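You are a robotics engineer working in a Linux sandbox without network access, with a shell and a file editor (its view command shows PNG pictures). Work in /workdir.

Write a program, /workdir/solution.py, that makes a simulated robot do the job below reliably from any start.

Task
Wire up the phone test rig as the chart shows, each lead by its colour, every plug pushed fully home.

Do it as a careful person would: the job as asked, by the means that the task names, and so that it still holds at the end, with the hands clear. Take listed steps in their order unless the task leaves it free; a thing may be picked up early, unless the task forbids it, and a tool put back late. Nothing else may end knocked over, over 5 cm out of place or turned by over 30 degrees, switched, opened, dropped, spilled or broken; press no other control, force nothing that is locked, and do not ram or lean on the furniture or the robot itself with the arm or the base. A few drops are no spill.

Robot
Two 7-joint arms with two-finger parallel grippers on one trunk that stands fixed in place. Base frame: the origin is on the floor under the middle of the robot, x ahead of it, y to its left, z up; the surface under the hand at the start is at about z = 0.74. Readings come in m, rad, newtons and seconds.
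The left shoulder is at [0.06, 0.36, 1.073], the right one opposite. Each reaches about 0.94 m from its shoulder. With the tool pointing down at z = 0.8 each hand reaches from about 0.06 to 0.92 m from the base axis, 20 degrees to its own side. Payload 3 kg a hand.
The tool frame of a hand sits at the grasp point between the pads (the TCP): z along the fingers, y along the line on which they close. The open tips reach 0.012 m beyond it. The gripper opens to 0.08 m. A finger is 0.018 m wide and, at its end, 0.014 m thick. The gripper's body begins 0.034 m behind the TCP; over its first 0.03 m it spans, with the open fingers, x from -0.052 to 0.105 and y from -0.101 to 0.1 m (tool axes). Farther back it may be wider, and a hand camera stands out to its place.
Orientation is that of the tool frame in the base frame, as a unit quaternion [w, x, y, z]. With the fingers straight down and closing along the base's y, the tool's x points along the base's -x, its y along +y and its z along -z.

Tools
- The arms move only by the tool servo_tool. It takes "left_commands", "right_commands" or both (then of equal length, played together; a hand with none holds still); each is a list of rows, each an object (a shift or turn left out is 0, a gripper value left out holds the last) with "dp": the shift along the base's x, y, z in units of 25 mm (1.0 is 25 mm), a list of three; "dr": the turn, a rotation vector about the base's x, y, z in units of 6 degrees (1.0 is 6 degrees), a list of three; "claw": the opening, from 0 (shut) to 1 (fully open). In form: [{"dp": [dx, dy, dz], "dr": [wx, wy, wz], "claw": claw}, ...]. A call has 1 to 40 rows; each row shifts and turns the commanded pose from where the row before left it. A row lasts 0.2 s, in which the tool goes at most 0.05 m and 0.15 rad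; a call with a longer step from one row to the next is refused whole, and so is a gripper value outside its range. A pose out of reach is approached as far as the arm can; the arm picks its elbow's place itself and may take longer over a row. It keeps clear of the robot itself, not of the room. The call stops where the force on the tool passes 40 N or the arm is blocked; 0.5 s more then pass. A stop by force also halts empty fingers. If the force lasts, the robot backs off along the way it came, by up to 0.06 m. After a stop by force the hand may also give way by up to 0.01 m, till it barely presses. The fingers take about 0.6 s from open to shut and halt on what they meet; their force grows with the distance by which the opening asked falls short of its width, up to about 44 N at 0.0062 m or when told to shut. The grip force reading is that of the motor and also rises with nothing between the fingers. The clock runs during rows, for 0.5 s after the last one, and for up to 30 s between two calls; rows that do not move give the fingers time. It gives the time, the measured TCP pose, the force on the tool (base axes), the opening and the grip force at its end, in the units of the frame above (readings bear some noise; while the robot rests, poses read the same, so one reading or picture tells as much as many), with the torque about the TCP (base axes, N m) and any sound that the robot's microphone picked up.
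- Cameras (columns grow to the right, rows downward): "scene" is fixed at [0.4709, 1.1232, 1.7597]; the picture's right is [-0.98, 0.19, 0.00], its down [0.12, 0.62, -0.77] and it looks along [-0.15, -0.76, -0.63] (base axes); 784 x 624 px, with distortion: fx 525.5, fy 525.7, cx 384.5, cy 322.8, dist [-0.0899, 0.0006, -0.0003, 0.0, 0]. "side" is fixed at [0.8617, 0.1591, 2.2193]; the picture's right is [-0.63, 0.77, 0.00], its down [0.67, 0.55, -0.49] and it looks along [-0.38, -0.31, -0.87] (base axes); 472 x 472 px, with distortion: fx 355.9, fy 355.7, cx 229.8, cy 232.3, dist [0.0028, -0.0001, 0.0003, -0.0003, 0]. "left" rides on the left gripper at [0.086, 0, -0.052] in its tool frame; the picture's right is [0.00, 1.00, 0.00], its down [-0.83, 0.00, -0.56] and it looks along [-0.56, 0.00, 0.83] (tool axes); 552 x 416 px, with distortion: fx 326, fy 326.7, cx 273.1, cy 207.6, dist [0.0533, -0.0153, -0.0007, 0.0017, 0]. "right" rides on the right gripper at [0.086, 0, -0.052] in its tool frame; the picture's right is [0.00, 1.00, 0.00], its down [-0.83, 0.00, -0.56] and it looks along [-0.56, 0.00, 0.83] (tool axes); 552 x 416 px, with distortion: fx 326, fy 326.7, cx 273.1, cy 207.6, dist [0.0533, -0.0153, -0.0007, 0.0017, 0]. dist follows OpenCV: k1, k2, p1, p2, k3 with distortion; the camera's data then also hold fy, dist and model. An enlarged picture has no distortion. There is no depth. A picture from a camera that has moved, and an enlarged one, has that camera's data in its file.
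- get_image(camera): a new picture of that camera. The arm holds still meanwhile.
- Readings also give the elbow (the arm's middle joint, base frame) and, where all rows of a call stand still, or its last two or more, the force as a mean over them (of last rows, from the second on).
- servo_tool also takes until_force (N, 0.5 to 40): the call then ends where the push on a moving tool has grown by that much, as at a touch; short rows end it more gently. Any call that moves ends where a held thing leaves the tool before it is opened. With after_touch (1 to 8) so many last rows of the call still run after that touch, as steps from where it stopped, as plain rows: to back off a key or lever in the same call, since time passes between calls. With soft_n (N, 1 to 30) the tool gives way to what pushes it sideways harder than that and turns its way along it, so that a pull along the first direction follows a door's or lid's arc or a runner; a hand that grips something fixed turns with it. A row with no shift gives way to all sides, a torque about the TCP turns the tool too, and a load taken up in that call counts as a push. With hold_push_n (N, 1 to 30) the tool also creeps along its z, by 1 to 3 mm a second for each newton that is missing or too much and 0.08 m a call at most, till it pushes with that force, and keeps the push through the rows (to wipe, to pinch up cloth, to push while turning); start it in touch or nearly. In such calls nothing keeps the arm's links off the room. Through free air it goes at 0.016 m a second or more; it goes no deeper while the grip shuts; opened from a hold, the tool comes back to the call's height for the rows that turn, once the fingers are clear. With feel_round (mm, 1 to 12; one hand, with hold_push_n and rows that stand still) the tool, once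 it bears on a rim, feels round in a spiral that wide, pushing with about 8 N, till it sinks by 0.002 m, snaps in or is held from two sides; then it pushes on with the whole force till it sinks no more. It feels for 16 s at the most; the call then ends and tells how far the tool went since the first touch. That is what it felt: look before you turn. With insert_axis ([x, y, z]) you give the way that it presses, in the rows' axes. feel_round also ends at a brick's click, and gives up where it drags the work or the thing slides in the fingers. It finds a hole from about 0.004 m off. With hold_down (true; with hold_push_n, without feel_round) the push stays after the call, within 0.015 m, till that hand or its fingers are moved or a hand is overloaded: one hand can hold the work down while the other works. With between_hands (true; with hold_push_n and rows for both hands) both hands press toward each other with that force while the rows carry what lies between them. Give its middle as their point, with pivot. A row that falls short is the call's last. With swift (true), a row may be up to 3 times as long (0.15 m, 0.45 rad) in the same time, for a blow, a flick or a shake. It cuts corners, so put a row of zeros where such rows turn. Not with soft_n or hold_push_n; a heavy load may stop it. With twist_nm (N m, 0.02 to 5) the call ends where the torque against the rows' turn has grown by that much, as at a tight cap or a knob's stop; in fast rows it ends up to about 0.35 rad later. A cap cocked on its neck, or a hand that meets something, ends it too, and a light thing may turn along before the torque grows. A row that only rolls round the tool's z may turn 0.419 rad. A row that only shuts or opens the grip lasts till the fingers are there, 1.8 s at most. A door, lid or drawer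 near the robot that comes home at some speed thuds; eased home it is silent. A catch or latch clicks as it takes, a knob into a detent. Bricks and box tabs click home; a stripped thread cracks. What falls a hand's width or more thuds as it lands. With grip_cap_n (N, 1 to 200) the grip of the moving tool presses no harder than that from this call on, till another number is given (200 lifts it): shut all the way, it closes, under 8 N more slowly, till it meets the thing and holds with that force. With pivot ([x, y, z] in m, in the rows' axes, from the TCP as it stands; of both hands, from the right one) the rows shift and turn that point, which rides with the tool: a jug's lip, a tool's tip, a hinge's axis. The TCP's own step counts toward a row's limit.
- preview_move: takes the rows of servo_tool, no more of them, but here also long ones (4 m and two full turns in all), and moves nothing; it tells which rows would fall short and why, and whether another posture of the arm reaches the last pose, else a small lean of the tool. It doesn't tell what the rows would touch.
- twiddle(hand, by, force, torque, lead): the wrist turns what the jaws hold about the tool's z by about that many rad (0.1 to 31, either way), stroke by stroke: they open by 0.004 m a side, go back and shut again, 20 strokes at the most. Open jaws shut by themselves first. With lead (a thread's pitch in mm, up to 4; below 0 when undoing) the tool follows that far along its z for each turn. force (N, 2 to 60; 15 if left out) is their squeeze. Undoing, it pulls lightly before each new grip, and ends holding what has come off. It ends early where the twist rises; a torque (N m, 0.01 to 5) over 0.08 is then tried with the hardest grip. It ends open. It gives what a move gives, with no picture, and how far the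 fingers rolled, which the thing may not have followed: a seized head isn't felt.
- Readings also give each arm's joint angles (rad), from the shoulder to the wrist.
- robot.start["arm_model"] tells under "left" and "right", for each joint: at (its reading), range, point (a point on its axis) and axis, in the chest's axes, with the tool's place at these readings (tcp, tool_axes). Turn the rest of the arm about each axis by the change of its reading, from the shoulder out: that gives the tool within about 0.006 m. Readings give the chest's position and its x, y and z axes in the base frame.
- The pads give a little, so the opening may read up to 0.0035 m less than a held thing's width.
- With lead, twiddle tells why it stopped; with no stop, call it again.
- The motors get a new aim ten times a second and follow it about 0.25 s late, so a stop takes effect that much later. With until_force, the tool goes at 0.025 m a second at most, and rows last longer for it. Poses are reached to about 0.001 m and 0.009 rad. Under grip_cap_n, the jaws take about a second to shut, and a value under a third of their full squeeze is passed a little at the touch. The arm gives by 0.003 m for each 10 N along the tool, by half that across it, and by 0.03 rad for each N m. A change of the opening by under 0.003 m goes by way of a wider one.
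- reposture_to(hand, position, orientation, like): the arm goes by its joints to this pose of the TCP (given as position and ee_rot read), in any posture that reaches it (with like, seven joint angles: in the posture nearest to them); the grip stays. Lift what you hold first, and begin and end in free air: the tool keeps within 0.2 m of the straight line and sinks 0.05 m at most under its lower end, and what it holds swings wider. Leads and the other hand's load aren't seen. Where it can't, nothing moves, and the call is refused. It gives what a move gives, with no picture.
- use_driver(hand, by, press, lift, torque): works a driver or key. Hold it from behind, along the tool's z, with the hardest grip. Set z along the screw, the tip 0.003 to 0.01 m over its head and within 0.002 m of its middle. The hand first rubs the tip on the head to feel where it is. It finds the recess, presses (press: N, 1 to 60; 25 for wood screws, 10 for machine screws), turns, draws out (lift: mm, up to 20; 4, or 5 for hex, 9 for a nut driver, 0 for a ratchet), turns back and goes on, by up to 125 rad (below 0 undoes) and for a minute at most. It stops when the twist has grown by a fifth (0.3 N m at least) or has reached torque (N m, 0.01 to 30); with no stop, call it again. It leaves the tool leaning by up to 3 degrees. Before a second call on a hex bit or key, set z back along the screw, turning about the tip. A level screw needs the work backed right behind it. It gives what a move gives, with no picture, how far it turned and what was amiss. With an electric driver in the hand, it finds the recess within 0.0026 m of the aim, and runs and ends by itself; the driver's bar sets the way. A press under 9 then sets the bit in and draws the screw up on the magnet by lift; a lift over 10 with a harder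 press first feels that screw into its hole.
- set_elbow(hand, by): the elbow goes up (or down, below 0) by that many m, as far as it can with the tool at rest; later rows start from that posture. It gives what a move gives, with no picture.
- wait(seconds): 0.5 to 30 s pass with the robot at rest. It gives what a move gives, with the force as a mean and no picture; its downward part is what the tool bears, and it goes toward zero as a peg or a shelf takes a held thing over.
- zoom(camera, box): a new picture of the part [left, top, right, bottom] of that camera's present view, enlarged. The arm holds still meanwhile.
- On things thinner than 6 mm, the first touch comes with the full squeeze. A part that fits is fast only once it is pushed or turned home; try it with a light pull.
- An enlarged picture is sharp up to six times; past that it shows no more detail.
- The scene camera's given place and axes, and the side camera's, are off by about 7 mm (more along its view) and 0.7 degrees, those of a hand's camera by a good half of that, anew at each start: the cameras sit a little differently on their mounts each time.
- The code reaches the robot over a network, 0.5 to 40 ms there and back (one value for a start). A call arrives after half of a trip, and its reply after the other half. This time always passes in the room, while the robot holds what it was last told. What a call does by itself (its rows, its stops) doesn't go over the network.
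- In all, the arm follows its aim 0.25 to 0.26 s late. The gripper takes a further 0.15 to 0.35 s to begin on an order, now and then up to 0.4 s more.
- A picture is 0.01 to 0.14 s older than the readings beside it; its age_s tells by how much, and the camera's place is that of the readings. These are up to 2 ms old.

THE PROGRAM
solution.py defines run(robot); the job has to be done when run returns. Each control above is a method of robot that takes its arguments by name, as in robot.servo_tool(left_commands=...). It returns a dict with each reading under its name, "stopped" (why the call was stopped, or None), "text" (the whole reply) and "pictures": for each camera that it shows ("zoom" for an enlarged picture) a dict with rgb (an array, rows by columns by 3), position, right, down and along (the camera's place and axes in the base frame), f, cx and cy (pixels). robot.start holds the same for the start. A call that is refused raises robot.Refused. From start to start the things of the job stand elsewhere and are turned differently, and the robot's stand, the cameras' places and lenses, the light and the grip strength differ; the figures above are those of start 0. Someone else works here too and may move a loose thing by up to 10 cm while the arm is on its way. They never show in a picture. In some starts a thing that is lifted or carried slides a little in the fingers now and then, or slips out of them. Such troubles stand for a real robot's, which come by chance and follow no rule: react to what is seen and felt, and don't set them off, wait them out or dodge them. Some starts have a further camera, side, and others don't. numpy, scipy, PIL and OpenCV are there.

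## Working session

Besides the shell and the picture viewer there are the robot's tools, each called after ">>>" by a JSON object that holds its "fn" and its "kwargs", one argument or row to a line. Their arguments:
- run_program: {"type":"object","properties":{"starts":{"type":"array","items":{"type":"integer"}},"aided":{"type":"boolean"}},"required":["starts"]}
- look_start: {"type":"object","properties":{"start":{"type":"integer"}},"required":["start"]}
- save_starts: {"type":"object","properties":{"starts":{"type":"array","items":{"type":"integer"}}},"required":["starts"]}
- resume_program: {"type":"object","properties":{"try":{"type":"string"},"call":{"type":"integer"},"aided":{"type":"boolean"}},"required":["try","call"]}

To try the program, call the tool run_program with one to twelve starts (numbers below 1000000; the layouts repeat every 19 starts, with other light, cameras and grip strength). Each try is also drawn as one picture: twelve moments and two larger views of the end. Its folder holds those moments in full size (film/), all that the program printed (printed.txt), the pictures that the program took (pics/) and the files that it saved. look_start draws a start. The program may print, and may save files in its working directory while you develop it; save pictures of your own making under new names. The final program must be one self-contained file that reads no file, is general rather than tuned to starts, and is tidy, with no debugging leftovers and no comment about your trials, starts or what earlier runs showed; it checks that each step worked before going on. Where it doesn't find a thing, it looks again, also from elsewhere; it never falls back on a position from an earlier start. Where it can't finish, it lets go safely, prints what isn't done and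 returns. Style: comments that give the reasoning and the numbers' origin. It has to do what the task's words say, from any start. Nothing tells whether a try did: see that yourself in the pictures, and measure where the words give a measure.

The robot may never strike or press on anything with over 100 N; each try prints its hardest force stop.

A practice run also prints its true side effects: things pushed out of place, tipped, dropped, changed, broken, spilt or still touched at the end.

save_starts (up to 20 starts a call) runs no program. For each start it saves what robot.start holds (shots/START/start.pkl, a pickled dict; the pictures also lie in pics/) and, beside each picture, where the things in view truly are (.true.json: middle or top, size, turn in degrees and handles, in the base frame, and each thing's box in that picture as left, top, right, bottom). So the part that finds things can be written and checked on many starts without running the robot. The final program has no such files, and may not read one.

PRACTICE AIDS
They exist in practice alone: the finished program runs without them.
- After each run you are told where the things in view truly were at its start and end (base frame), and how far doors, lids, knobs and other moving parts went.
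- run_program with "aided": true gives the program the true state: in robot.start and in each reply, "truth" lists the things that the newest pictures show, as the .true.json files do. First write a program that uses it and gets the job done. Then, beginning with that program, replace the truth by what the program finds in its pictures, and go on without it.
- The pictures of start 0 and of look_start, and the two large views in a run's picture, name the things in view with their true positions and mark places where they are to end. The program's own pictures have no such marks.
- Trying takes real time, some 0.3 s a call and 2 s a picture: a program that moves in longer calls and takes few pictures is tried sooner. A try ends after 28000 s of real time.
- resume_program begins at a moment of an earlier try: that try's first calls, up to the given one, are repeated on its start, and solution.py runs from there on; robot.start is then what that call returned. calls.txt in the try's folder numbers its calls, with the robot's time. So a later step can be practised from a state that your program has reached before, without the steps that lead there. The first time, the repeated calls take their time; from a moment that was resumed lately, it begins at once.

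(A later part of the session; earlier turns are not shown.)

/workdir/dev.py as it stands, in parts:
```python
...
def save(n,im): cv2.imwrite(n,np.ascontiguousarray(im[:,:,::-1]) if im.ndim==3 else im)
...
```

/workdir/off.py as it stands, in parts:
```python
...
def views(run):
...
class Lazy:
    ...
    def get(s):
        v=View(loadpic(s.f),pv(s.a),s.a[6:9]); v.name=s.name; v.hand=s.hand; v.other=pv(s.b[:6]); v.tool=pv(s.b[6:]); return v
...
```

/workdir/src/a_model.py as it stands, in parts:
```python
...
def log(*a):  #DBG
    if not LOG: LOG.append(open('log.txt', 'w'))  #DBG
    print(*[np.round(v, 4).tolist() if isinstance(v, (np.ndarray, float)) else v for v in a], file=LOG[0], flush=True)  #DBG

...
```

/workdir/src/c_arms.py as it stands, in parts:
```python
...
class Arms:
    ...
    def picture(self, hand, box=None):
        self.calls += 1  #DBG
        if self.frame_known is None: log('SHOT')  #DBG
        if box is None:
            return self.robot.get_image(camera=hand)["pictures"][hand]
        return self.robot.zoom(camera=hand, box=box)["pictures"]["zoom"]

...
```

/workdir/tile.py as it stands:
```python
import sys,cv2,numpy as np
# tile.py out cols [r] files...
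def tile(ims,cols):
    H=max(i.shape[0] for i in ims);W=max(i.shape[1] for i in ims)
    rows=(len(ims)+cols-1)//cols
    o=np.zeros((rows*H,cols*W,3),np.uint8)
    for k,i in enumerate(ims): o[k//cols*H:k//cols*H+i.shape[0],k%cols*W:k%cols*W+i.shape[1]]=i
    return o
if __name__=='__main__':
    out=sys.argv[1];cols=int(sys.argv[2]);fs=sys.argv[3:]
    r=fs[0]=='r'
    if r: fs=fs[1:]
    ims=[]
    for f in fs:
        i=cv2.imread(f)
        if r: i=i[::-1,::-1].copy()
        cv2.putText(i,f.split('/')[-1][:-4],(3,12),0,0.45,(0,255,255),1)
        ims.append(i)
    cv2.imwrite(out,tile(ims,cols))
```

>>> {"fn": "run_program", "kwargs": {
  "starts": [0,2,5,6,9,10]
}}

```text
start 0: the program ran to its end; ended at 668 s after 408 calls; force stops 0; side effects: none; picture: runs/009_start0/film.png
truly, at the start (base frame, m): black test lead middle [0.514, 0.303, 0.743]; black plug middle [0.621, 0.37, 0.745], turned -66.0 degrees; black plug middle [0.633, 0.329, 0.745], turned -66.0 degrees; red test lead middle [0.504, 0.247, 0.744]; red plug middle [0.621, 0.289, 0.745], turned -79.0 degrees; red plug middle [0.629, 0.248, 0.745], turned -81.0 degrees; yellow test lead middle [0.53, 0.177, 0.743]; yellow plug middle [0.653, 0.183, 0.745], turned -101.0 degrees; yellow plug middle [0.651, 0.155, 0.746], turned -89.0 degrees; green test lead middle [0.538, 0.156, 0.745]; green plug middle [0.649, 0.099, 0.745], turned -124.0 degrees; green plug middle [0.623, 0.067, 0.745], turned -123.0 degrees; blue test lead middle [0.51, -0.008, 0.742]; blue plug middle [0.633, -0.019, 0.746], turned -105.0 degrees; blue plug middle [0.622, -0.059, 0.746], turned -105.0 degrees; pink test lead middle [0.526, -0.152, 0.742]
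truly, at the end (base frame, m): black test lead middle [0.561, 0.246, 0.754]; black plug middle [0.702, 0.344, 0.776], turned -89.0 degrees; black plug middle [0.585, 0.069, 0.749], turned -144.0 degrees; red test lead middle [0.582, 0.277, 0.763]; red plug middle [0.702, 0.306, 0.776], turned -90.0 degrees; red plug middle [0.703, 0.233, 0.776], turned -90.0 degrees; yellow test lead middle [0.587, 0.11, 0.756]; yellow plug middle [0.702, 0.195, 0.776], turned -90.0 degrees; yellow plug middle [0.702, 0.047, 0.776], turned -90.0 degrees; green test lead middle [0.587, 0.09, 0.758]; green plug middle [0.702, 0.157, 0.776], turned -90.0 degrees; green plug middle [0.702, 0.009, 0.776], turned -90.0 degrees; blue test lead middle [0.585, -0.102, 0.759]; blue plug middle [0.701, -0.029, 0.776], turned -90.0 degrees; blue plug middle [0.701, -0.173, 0.776], turned -90.0 degrees; pink test lead middle [0.585, -0.14, 0.757]
17 plugged

start 2: the program ran to its end; ended at 552 s after 336 calls; force stops 1, the hardest at 43 N; side effects: none; picture: runs/009_start2/film.png
truly, at the start (base frame, m): black test lead middle [0.451, 0.348, 0.742]; black plug middle [0.571, 0.314, 0.745], turned -116.0 degrees; black plug middle [0.552, 0.276, 0.745], turned -116.0 degrees; red test lead middle [0.492, 0.264, 0.742]; red plug middle [0.609, 0.224, 0.745], turned -119.0 degrees; red plug middle [0.589, 0.187, 0.745], turned -119.0 degrees; yellow test lead middle [0.547, 0.089, 0.742]; yellow plug middle [0.666, 0.126, 0.745], turned -83.0 degrees; yellow plug middle [0.672, 0.085, 0.745], turned -83.0 degrees; green test lead middle [0.481, -0.049, 0.745]; green plug middle [0.576, 0.035, 0.746], turned -57.0 degrees; green plug middle [0.594, -0.004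, 0.746], turned -57.0 degrees; blue test lead middle [0.54, -0.056, 0.743]; blue plug middle [0.663, -0.057, 0.746], turned -100.0 degrees; blue plug middle [0.656, -0.098, 0.746], turned -99.0 degrees; pink test lead middle [0.485, -0.162, 0.742]
truly, at the end (base frame, m): black test lead middle [0.556, 0.122, 0.754]; black plug middle [0.582, 0.295, 0.747], turned -38.0 degrees; black plug middle [0.702, 0.035, 0.776], turned -90.0 degrees; red test lead middle [0.582, 0.216, 0.756]; red plug middle [0.703, 0.256, 0.776], turned -90.0 degrees; red plug middle [0.703, 0.183, 0.776], turned -90.0 degrees; yellow test lead middle [0.62, 0.062, 0.76]; yellow plug middle [0.702, 0.145, 0.776], turned -90.0 degrees; yellow plug middle [0.694, -0.003, 0.775], turned -80.0 degrees; green test lead middle [0.634, -0.02, 0.756]; green plug middle [0.702, 0.107, 0.776], turned -89.0 degrees; green plug middle [0.707, -0.002, 0.746], turned -1.0 degrees; blue test lead middle [0.633, -0.089, 0.753]; blue plug middle [0.703, -0.106, 0.746], turned -168.0 degrees; blue plug middle [0.701, -0.223, 0.776], turned -90.0 degrees; pink test lead middle [0.606, -0.178, 0.798]
15 plugged

start 5: the program ran to its end; ended at 561 s after 334 calls; force stops 1, the hardest at 40 N; side effects: none; picture: runs/009_start5/film.png
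truly, at the start (base frame, m): black test lead middle [0.433, 0.444, 0.742]; black plug middle [0.557, 0.455, 0.745], turned -94.0 degrees; black plug middle [0.553, 0.414, 0.745], turned -94.0 degrees; red test lead middle [0.415, 0.334, 0.742]; red plug middle [0.539, 0.322, 0.745], turned -105.0 degrees; red plug middle [0.528, 0.282, 0.745], turned -105.0 degrees; yellow test lead middle [0.489, 0.218, 0.742]; yellow plug middle [0.607, 0.259, 0.745], turned -81.0 degrees; yellow plug middle [0.614, 0.218, 0.745], turned -81.0 degrees; green test lead middle [0.448, 0.143, 0.742]; green plug middle [0.57, 0.166, 0.745], turned -89.0 degrees; green plug middle [0.57, 0.124, 0.745], turned -89.0 degrees; blue test lead middle [0.478, 0.013, 0.745]; blue plug middle [0.592, 0.033, 0.746], turned -99.0 degrees; blue plug middle [0.604, -0.009, 0.746], turned -93.0 degrees; pink test lead middle [0.472, -0.022, 0.744]
truly, at the end (base frame, m): black test lead middle [0.551, 0.263, 0.763]; black plug middle [0.652, 0.394, 0.776], turned -90.0 degrees; black plug middle [0.651, 0.135, 0.776], turned -90.0 degrees; red test lead middle [0.532, 0.32, 0.757]; red plug middle [0.652, 0.356, 0.776], turned -90.0 degrees; red plug middle [0.652, 0.283, 0.776], turned -90.0 degrees; yellow test lead middle [0.536, 0.163, 0.758]; yellow plug middle [0.652, 0.245, 0.776], turned -90.0 degrees; yellow plug middle [0.652, 0.097, 0.776], turned -90.0 degrees; green test lead middle [0.538, 0.144, 0.757]; green plug middle [0.652, 0.207, 0.776], turned -90.0 degrees; green plug middle [0.652, 0.059, 0.776], turned -91.0 degrees; blue test lead middle [0.537, -0.058, 0.756]; blue plug middle [0.651, 0.021, 0.776], turned -90.0 degrees; blue plug middle [0.651, -0.123, 0.776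], turned -90.0 degrees; pink test lead middle [0.535, -0.087, 0.76]
17 plugged

start 6: the program ran to its end; ended at 537 s after 347 calls; force stops 0; side effects: none; picture: runs/009_start6/film.png
truly, at the start (base frame, m): black test lead middle [0.418, 0.422, 0.742]; black plug middle [0.531, 0.372, 0.745], turned -123.0 degrees; black plug middle [0.508, 0.337, 0.745], turned -123.0 degrees; red test lead middle [0.426, 0.285, 0.742]; red plug middle [0.549, 0.27, 0.745], turned -107.0 degrees; red plug middle [0.537, 0.23, 0.745], turned -107.0 degrees; yellow test lead middle [0.496, 0.251, 0.747]; yellow plug middle [0.62, 0.253, 0.746], turned -102.0 degrees; yellow plug middle [0.611, 0.212, 0.745], turned -102.0 degrees; green test lead middle [0.479, 0.147, 0.742]; green plug middle [0.603, 0.157, 0.745], turned -95.0 degrees; green plug middle [0.599, 0.115, 0.745], turned -95.0 degrees; blue test lead middle [0.455, -0.066, 0.743]; blue plug middle [0.569, -0.015, 0.746], turned -71.0 degrees; blue plug middle [0.577, -0.061, 0.746], turned -82.0 degrees; pink test lead middle [0.456, -0.103, 0.743]
truly, at the end (base frame, m): black test lead middle [0.552, 0.223, 0.762]; black plug middle [0.652, 0.344, 0.776], turned -90.0 degrees; black plug middle [0.652, 0.085, 0.776], turned -90.0 degrees; red test lead middle [0.529, 0.294, 0.749]; red plug middle [0.63, 0.234, 0.745], turned -128.0 degrees; red plug middle [0.652, 0.306, 0.776], turned -90.0 degrees; yellow test lead middle [0.574, 0.26, 0.748]; yellow plug middle [0.657, 0.22, 0.748], turned 180.0 degrees; yellow plug middle [0.637, 0.201, 0.745], turned -76.0 degrees; green test lead middle [0.536, 0.081, 0.758]; green plug middle [0.652, 0.157, 0.776], turned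 -90.0 degrees; green plug middle [0.652, 0.009, 0.776], turned -90.0 degrees; blue test lead middle [0.538, -0.106, 0.758]; blue plug middle [0.651, -0.029, 0.776], turned -90.0 degrees; blue plug middle [0.651, -0.173, 0.776], turned -90.0 degrees; pink test lead middle [0.548, -0.154, 0.754]
13 plugged

start 9: the program ran to its end; ended at 671 s after 410 calls; force stops 2, the hardest at 46 N; side effects: none; picture: runs/009_start9/film.png
truly, at the start (base frame, m): black test lead middle [0.592, 0.417, 0.742]; black plug middle [0.706, 0.368, 0.745], turned -123.0 degrees; black plug middle [0.683, 0.333, 0.745], turned -123.0 degrees; red test lead middle [0.528, 0.275, 0.742]; red plug middle [0.653, 0.27, 0.745], turned -102.0 degrees; red plug middle [0.644, 0.229, 0.745], turned -102.0 degrees; yellow test lead middle [0.56, 0.13, 0.742]; yellow plug middle [0.68, 0.165, 0.745], turned -84.0 degrees; yellow plug middle [0.684, 0.123, 0.745], turned -84.0 degrees; green test lead middle [0.54, 0.029, 0.742]; green plug middle [0.656, 0.074, 0.745], turned -79.0 degrees; green plug middle [0.664, 0.032, 0.745], turned -79.0 degrees; blue test lead middle [0.579, -0.067, 0.743]; blue plug middle [0.689, -0.016, 0.746], turned -70.0 degrees; blue plug middle [0.699, -0.042, 0.746], turned -75.0 degrees; pink test lead middle [0.548, -0.124, 0.743]
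truly, at the end (base frame, m): black test lead middle [0.651, 0.214, 0.763]; black plug middle [0.753, 0.344, 0.776], turned -90.0 degrees; black plug middle [0.752, 0.085, 0.776], turned -91.0 degrees; red test lead middle [0.632, 0.266, 0.757]; red plug middle [0.752, 0.306, 0.776], turned -90.0 degrees; red plug middle [0.752, 0.233, 0.776], turned -90.0 degrees; yellow test lead middle [0.636, 0.12, 0.756]; yellow plug middle [0.752, 0.195, 0.776], turned -89.0 degrees; yellow plug middle [0.752, 0.047, 0.776], turned -90.0 degrees; green test lead middle [0.636, 0.082, 0.759]; green plug middle [0.752, 0.157, 0.776], turned -90.0 degrees; green plug middle [0.752, 0.009, 0.776], turned -90.0 degrees; blue test lead middle [0.603, -0.096, 0.743]; blue plug middle [0.692, -0.016, 0.746], turned -63.0 degrees; blue plug middle [0.708, -0.034, 0.746], turned -49.0 degrees; pink test lead middle [0.673, -0.127, 0.752]
16 plugged

start 10: the program ran to its end; ended at 625 s after 385 calls; force stops 7, the hardest at 59 N; side effects: rig green lead is still touched; picture: runs/009_start10/film.png
truly, at the start (base frame, m): black test lead middle [0.547, 0.261, 0.742]; black plug middle [0.655, 0.323, 0.745], turned -70.0 degrees; black plug middle [0.67, 0.283, 0.745], turned -70.0 degrees; red test lead middle [0.463, 0.184, 0.742]; red plug middle [0.586, 0.2, 0.745], turned -92.0 degrees; red plug middle [0.584, 0.158, 0.745], turned -92.0 degrees; yellow test lead middle [0.489, 0.091, 0.743]; yellow plug middle [0.614, 0.101, 0.745], turned -98.0 degrees; yellow plug middle [0.608, 0.059, 0.745], turned -93.0 degrees; green test lead middle [0.561, 0.051, 0.742]; green plug middle [0.671, 0.072, 0.745], turned -100.0 degrees; green plug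 middle [0.693, 0.024, 0.745], turned -94.0 degrees; blue test lead middle [0.599, -0.039, 0.742]; blue plug middle [0.719, -0.009, 0.746], turned -86.0 degrees; blue plug middle [0.722, -0.051, 0.746], turned -86.0 degrees; pink test lead middle [0.532, -0.18, 0.742]
truly, at the end (base frame, m): black test lead middle [0.662, 0.164, 0.778]; black plug middle [0.752, 0.294, 0.776], turned -90.0 degrees; black plug middle [0.752, 0.035, 0.776], turned -90.0 degrees; red test lead middle [0.632, 0.215, 0.758]; red plug middle [0.752, 0.256, 0.776], turned -90.0 degrees; red plug middle [0.752, 0.183, 0.776], turned -90.0 degrees; yellow test lead middle [0.589, 0.029, 0.757]; yellow plug middle [0.75, 0.144, 0.776], turned -89.0 degrees; yellow plug middle [0.524, -0.132, 0.748], turned 142.0 degrees; green test lead middle [0.63, 0.026, 0.832]; green plug middle [0.747, 0.107, 0.776], turned -89.0 degrees; green plug middle [0.647, -0.016, 0.871], turned -113.0 degrees; blue test lead middle [0.625, -0.108, 0.752]; blue plug middle [0.751, -0.079, 0.776], turned -91.0 degrees; blue plug middle [0.737, -0.141, 0.746], turned -83.0 degrees; pink test lead middle [0.636, -0.189, 0.754]
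16 plugged
```

```bash
cd /workdir; for d in runs/009_*; do echo $d; grep "TROUBLE\|INSERT" $d/log.txt | cut -c1-150 | sed 's/\(\.[0-9]\)[0-9]*/\1/g'; done | head -70
```

```text
runs/009_start0
INSERT red METER A left start [-0.2, -0.2] end [0.5, 1.9, -0.4] ['snap'] 62.3
INSERT red SUPPLY + left start [0.4, -0.2] end [1.0, 1.8, 0.3] ['snap'] 92.0
INSERT yellow FIXTURE BATT left start [-0.5, -0.0] end [-4.1, 0.9, 0.8] [] 119.2
TROUBLE the yellow plug did not snap into FIXTURE BATT
INSERT yellow FIXTURE BATT left start [0.0, 0.4] end [-0.3, 1.7, 0.6] ['snap'] 152.2
INSERT yellow METER COM left start [0.2, -0.2] end [0.5, 1.8, 0.4] ['snap'] 190.2
INSERT green FIXTURE TEST left start [0.3, -0.1] end [0.6, 1.5, 0.4] ['snap'] 216.2
INSERT green METER V left start [0.2, 0.4] end [5.1, 2.4, -0.2] ['snap'] 253.4
INSERT black FIXTURE GND left start [-0.4, 0.0] end [-10.4, 1.0, 3.4] [] 285.1
TROUBLE the black plug did not snap into FIXTURE GND
INSERT black SUPPLY - left start [0.1, 0.2] end [-4.1, 1.8, 0.7] ['snap'] 321.2
INSERT black FIXTURE GND left start [-0.3, -0.0] end [-14.6, -0.3, 3.2] [] 362.2
TROUBLE the black plug did not snap into FIXTURE GND
INSERT orange PROGRAMMER 12V right start [0.4, -0.1] end [-1.3, 1.8, 0.2] ['snap'] 395.8
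INSERT orange HUB 12V right start [-0.1, 0.0] end [-1.2, 1.9, 0.2] ['snap'] 425.8
INSERT purple HUB 2 right start [-0.1, 0.5] end [-1.1, 1.3, -0.4] ['snap'] 453.4
INSERT purple PROGRAMMER USB right start [-0.2, -0.2] end [-0.3, 1.6, -0.1] ['snap'] 481.3
INSERT pink PROGRAMMER AUDIO right start [0.5, 0.1] end [-0.5, 1.5, 0.1] ['snap'] 511.1
INSERT pink FIXTURE AUDIO right start [-0.4, 0.0] end [-0.3, 1.6, -0.5] ['snap'] 539.6
INSERT blue PROGRAMMER UART right start [0.1, 0.4] end [-1.0, 1.9, 0.2] ['snap'] 568.3
INSERT blue FIXTURE UART right start [0.5, 0.2] end [-1.1, 1.9, 0.0] ['snap'] 595.8
INSERT white FIXTURE USB right start [-0.0, 0.3] end [1.2, 1.5, -0.0] ['snap'] 628.8
INSERT white HUB 1 right start [-0.0, 0.6] end [-1.5, 1.7, -0.3] ['snap'] 656.8
runs/009_start10
INSERT red SUPPLY + left start [-0.3, 0.4] end [-0.9, -1.7, -0.0] ['snap'] 75.7
INSERT red METER A left start [-0.0, -0.2] end [-1.0, -1.1, -0.2] ['snap'] 107.4
INSERT yellow FIXTURE BATT left start [-0.2, 0.0] end [-0.8, -1.1, 0.4] ['snap'] 137.9
INSERT yellow METER COM left start [0.2, -0.0] end [-1.8, -1.0, 0.2] ['snap'] 171.3
INSERT green FIXTURE TEST left start [0.3, 0.3] end [0.6, -1.0, 0.4] ['snap'] 197.8
INSERT green METER V left start [0.6, -0.3] end [-0.9, -1.1, 0.2] ['snap'] 228.8
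INSERT black FIXTURE GND left start [-0.2, -0.1] end [-2.2, -1.2, 0.4] ['snap'] 262.7
INSERT black SUPPLY - left start [-0.5, -0.3] end [-2.2, -1.0, 0.4] ['snap'] 296.7
INSERT orange PROGRAMMER 12V right start [0.2, 0.0] end [-0.0, -0.8, 0.0] ['snap'] 329.4
INSERT orange HUB 12V right start [0.2, -0.2] end [-0.1, -0.8, -0.1] ['snap'] 360.0
INSERT purple HUB 2 right start [-0.4, -0.0] end [0.2, -0.6, -0.0] ['snap'] 387.1
INSERT purple PROGRAMMER USB right start [-0.0, -0.3] end [-0.4, -0.9, 0.2] ['snap'] 414.7
INSERT pink PROGRAMMER AUDIO right start [1.1, -0.0] end [-0.4, -0.6, 0.1] ['snap'] 446.5
INSERT pink FIXTURE AUDIO right start [0.1, -0.2] end [-0.2, -1.1, 0.2] ['snap'] 475.5
INSERT blue PROGRAMMER UART right start [2.8, -0.2] end [8.5, 2.3, 0.2] [] 519.5
TROUBLE the blue plug did not snap into PROGRAMMER UART
INSERT blue FIXTURE UART right start [0.0, 0.1] end [-3.0, -0.5, 0.5] ['snap'] 553.8
TROUBLE the fingers closed to 0.0 m on the blue plug
INSERT white FIXTURE USB right start [-0.1, 0.1] end [0.0, -0.8, 0.3] ['snap'] 601.5
TROUBLE the white plug cannot be reached
TROUBLE the white plug cannot be reached
runs/009_start2
INSERT red SUPPLY + left start [-0.1, 0.4] end [0.5, -0.1, 0.2] ['snap'] 61.7
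INSERT red METER A left start [0.6, -0.2] end [0.5, 0.3, -0.4] ['snap'] 97.8
INSERT yellow FIXTURE BATT left start [0.3, -0.5] end [0.8, -0.4, -0.4] ['snap'] 124.2
INSERT yellow METER COM left start [0.7, 0.0] end [0.7, 0.0, -0.0] ['snap'] 150.2
INSERT green METER V left start [-0.2, 0.3] end [0.1, -1.2, -0.5] ['snap'] 184.5
TROUBLE no loose green plug was seen
TROUBLE no loose green plug was seen
INSERT black FIXTURE GND left start [-0.2, -0.1] end [-0.8, 0.0, 0.2] ['snap'] 217.0
INSERT black SUPPLY - left start [0.1, -0.6] end [-4.2, 0.1, 0.5] [] 246.8
TROUBLE the black plug did not snap into SUPPLY -
INSERT black SUPPLY - left start [-0.5, -0.2] end [-3.9, -0.1, 0.1] [] 276.4
TROUBLE the black plug did not snap into SUPPLY -
INSERT orange PROGRAMMER 12V right start [0.1, 0.2] end [-0.9, -0.0, 0.3] ['snap'] 309.8
INSERT orange HUB 12V right start [0.1, -0.5] end [-0.9, 0.1, 0.2] ['snap'] 338.7
INSERT purple HUB 2 right start [0.4, -0.3] end [-0.8, 0.3, 0.1] ['snap'] 365.3
INSERT purple PROGRAMMER USB right start [0.2, -0.5] end [-3.8, 0.2, -0.5] ['snap'] 393.9
INSERT pink PROGRAMMER AUDIO right start [-0.2, -0.3] end [-0.4, -0.1, -0.1] ['snap'] 421.1
INSERT pink FIXTURE AUDIO right start [0.4, -0.2] end [0.4, 0.1, 0.1] ['snap'] 449.6
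INSERT blue PROGRAMMER UART right start [-0.1, -0.0] end [0.5, 0.2, 0.4] ['snap'] 475.5
TROUBLE the blue plug cannot be reached
TROUBLE the blue plug cannot be reached
INSERT white HUB 1 right start [-0.4, -0.5] end [0.0, -0.3, -0.4] ['snap'] 513.5
INSERT white FIXTURE USB right start [-0.2, -0.6] end [-1.4, 0.1, -0.0] ['snap'] 539.1
```

```bash
cd /workdir; cat > summ.py <<'EOF'
import sys,glob,re
# summ.py run  : compact list of troubles
for d in sorted(glob.glob('runs/%s_*'%sys.argv[1])):
    L=open(d+'/log.txt').read().splitlines()
    ins=[l for l in L if l.startswith('INSERT')]
    print('##',d.split('/')[1],[l[6:] for l in L if l.startswith('FRAME')],'inserts',len(ins),'snaps',sum('snap' in l for l in ins),'pops',sum(' pop' in l for l in L if l.startswith('   .')))
    t=''
    for l in L:
        if l.startswith('   .'): t=l.split()[2]
        if l.startswith(('TROUBLE','NOTE')) or 'limit at' in l or (l.startswith('   .') and (' pop' in l or 'thud' in l)): print('  ',t,re.sub(r"q \[.*?\]",'',l)[:170])
EOF
python3 summ.py 009
```

```text
## 009_start0 ['[0.7123, 0.342, 0.7399] 0.001 0.1037'] inserts 20 snaps 17 pops 0
   122.5 TROUBLE the yellow plug did not snap into FIXTURE BATT
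   288.3 TROUBLE the black plug did not snap into FIXTURE GND
   365.3 TROUBLE the black plug did not snap into FIXTURE GND
## 009_start10 ['[0.7634, 0.2949, 0.7393] -0.0006 0.1087'] inserts 17 snaps 16 pops 3
   492.6    . 308 492.6 r [-0.0592, -0.3575, 0.0666] e [78.2, 159.4, -42.6] F [7.4, 5.7, -16.7] w 0.014   stopped in row 3 (right hand): the force on the tool passed its limit at 
   492.6    . 308 492.6 l [-0.1498, -0.1576, 0.1799] e [0.3, 160.5, -0.1] F [-0.4, -1.1, 1.0] w 0.0192   stopped in row 3 (right hand): the force on the tool passed its limit at 4
   494.5    . 310 494.5 r [-0.0593, -0.3805, 0.0671] e [-1.9, 136.5, 21.9] F [10.6, 13.8, -14.4] w 0.0142   stopped in row 5 (right hand): the force on the tool passed its limit a
   497.7    . 312 497.7 r [-0.0452, -0.4793, 0.0553] e [-7.9, 37.7, 10.1] F [0.8, -2.5, -1.3] w 0.0002  pop stopped in row 5 (right hand): the held thing left the tool; the comman
   523.4 TROUBLE the blue plug did not snap into PROGRAMMER UART
   560.2    . 339 560.2 r [-0.1119, -0.3223, 0.1569] e [7.7, -14.4, -30.6] F [6.4, -1.5, -11.3] w 0.0797   stopped in row 6 (right hand): the force on the tool passed its limit at
   560.2    . 339 560.2 l [-0.1502, -0.1084, 0.1781] e [-0.2, 0.5, -1.9] F [0.5, -0.4, 0.4] w 0.0192   stopped in row 6 (right hand): the force on the tool passed its limit at 42 
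   563.9    . 343 563.9 r [-0.1, -0.4326, 0.0938] e [-56.4, 23.4, 8.9] F [3.7, 8.2, -6.1] w 0.0695   stopped in row 3 (right hand): the force on the tool passed its limit at 46 N 
   563.9    . 343 563.9 l [-0.1488, -0.2588, 0.1783] e [1.2, -1.8, -1.7] F [-0.2, -1.4, -1.0] w 0.0192   stopped in row 3 (right hand): the force on the tool passed its limit at 4
   572.0    . 349 572.0 r [-0.0516, -0.4233, 0.0373] e [-5.1, 26.6, 3.8] F [-4.7, 11.4, 3.6] w 0.0052   stopped in row 1 (right hand): the force on the tool passed its limit at 42
   572.0 TROUBLE the fingers closed to 0.0052 m on the blue plug
   577.9    . 352 577.9 r [-0.0755, -0.4569, 0.1161] e [44.2, 112.3, -71.4] F [0.3, 2.8, -2.1] w 0.0799  pop stopped in row 4 (right hand): the force on the tool passed its limit 
   577.9    . 352 577.9 l [-0.1491, -0.2922, 0.1786] e [0.9, 78.1, -1.4] F [-0.2, -1.5, -1.2] w 0.0192  pop stopped in row 4 (right hand): the force on the tool passed its limit a
   580.4    . 354 580.4 r [-0.1193, -0.5358, 0.0982] e [0.3, -0.7, 0.7] F [-0.5, 0.2, 0.1] w 0.0799  thud 
   580.4    . 354 580.4 l [-0.1504, -0.3341, 0.1785] e [-0.4, 2.0, -1.5] F [-0.3, -0.1, 0.1] w 0.0192  thud 
   608.6 TROUBLE the white plug cannot be reached
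   614.9 TROUBLE the white plug cannot be reached
   618.8    . 380 618.8 r [-0.1097, -0.5872, 0.1249] e [9.9, 112.8, -62.6] F [3.8, 14.9, -4.3] w 0.0799   stopped in row 4 (right hand): the force on the tool passed its limit at 
   618.8    . 380 618.8 l [-0.1504, -0.4091, 0.1821] e [-0.4, 92.0, 2.1] F [-0.1, -0.0, 0.6] w 0.0192   stopped in row 4 (right hand): the force on the tool passed its limit at 56
## 009_start2 ['[0.7118, 0.2938, 0.7398] 0.001 0.0745'] inserts 17 snaps 15 pops 0
   176.5    . 103 176.5 l [-0.1205, -0.2138, 0.0975] e [10.5, -26.8, -13.4] F [5.2, -5.1, -2.9] w 0.0116   stopped in row 7 (left hand): the force on the tool passed its limit at 
   176.5    . 103 176.5 r [-0.1498, -0.4052, 0.1792] e [0.2, -19.4, -0.8] F [-0.3, -0.6, 0.1] w 0.0801   stopped in row 7 (left hand): the force on the tool passed its limit at 43
   189.4 TROUBLE no loose green plug was seen
   191.2 TROUBLE no loose green plug was seen
   250.0 TROUBLE the black plug did not snap into SUPPLY -
   279.6 TROUBLE the black plug did not snap into SUPPLY -
   482.7 TROUBLE the blue plug cannot be reached
   488.4 TROUBLE the blue plug cannot be reached
## 009_start5 ['[0.663, 0.3934, 0.7405] 0.0008 0.087'] inserts 17 snaps 17 pops 0
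   463.1    . 271 463.1 r [-0.0647, -0.3655, 0.0254] e [-1.3, -0.2, 2.6] F [-1.3, -0.6, 3.2] w 0.0   stopped in row 2 (right hand): the force on the tool passed its limit at 40 N 
   463.1 TROUBLE the fingers closed to 0.0000 m on the blue plug
   549.9 TROUBLE no loose white plug was seen
   551.4 TROUBLE no loose white plug was seen
## 009_start6 ['[0.6605, 0.3438, 0.7396] 0.0037 0.1447'] inserts 13 snaps 13 pops 0
   78.6 TROUBLE the fingers closed to 0.0001 m on the red plug
   96.2 TROUBLE the fingers closed to 0.0001 m on the red plug
   113.1 TROUBLE the fingers closed to 0.0002 m on the yellow plug
   126.9 TROUBLE the fingers closed to 0.0000 m on the yellow plug
   507.4 TROUBLE the fingers closed to 0.0152 m on the white plug
   525.6 TROUBLE the fingers closed to 0.0153 m on the white plug
## 009_start9 ['[0.7629, 0.3431, 0.7401] -0.0007 0.0641'] inserts 19 snaps 16 pops 4
   72.7 TROUBLE the red plug did not snap into SUPPLY +
   222.2 TROUBLE the green plug did not snap into METER V
   448.0    . 262 448.0 r [-0.1433, -0.7345, 0.0263] e [-0.2, -0.5, 0.4] F [-0.3, 0.4, -0.4] w 0.0029  pop 
   448.0    . 262 448.0 l [-0.1505, -0.5344, 0.1803] e [-0.5, 0.7, 0.3] F [-0.4, -0.2, -0.4] w 0.0191  pop 
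   448.0 TROUBLE the purple plug did not snap into HUB 2
   571.6 TROUBLE the fingers closed to 0.0000 m on the blue plug
   589.8 TROUBLE the fingers closed to 0.0001 m on the blue plug
   603.2    . 367 603.2 r [-0.1114, -0.5719, 0.0231] e [-1.1, -0.4, -0.2] F [-0.2, 1.0, 1.5] w 0.0001   stopped in row 2 (right hand): the force on the tool passed its limit at 40
   603.2 TROUBLE the fingers closed to 0.0001 m on the white plug
   646.2    . 395 646.2 r [-0.1086, -0.4979, 0.0899] e [23.1, -49.1, -23.7] F [-1.4, 2.5, -1.5] w 0.0115  pop stopped in row 6 (right hand): the force on the tool passed its limit
   646.2    . 395 646.2 l [-0.1495, -0.2833, 0.1791] e [0.5, -33.3, -0.9] F [0.5, 0.6, -0.3] w 0.0191  pop stopped in row 6 (right hand): the force on the tool passed its limit at
```

```bash
cd /workdir; cat > t8.py <<'EOF'
from off import *
ims=[]
for s in (0,2,5,6,9,10):
    V=views(f'009_start{s}')
    ims+=[v.get().picture['rgb'] for v in V[-3:][::-1]]
save('v/a.png',tile([i[:330] for i in ims],3)[::1])
EOF
python3 t8.py
```

```text
(no output)
```

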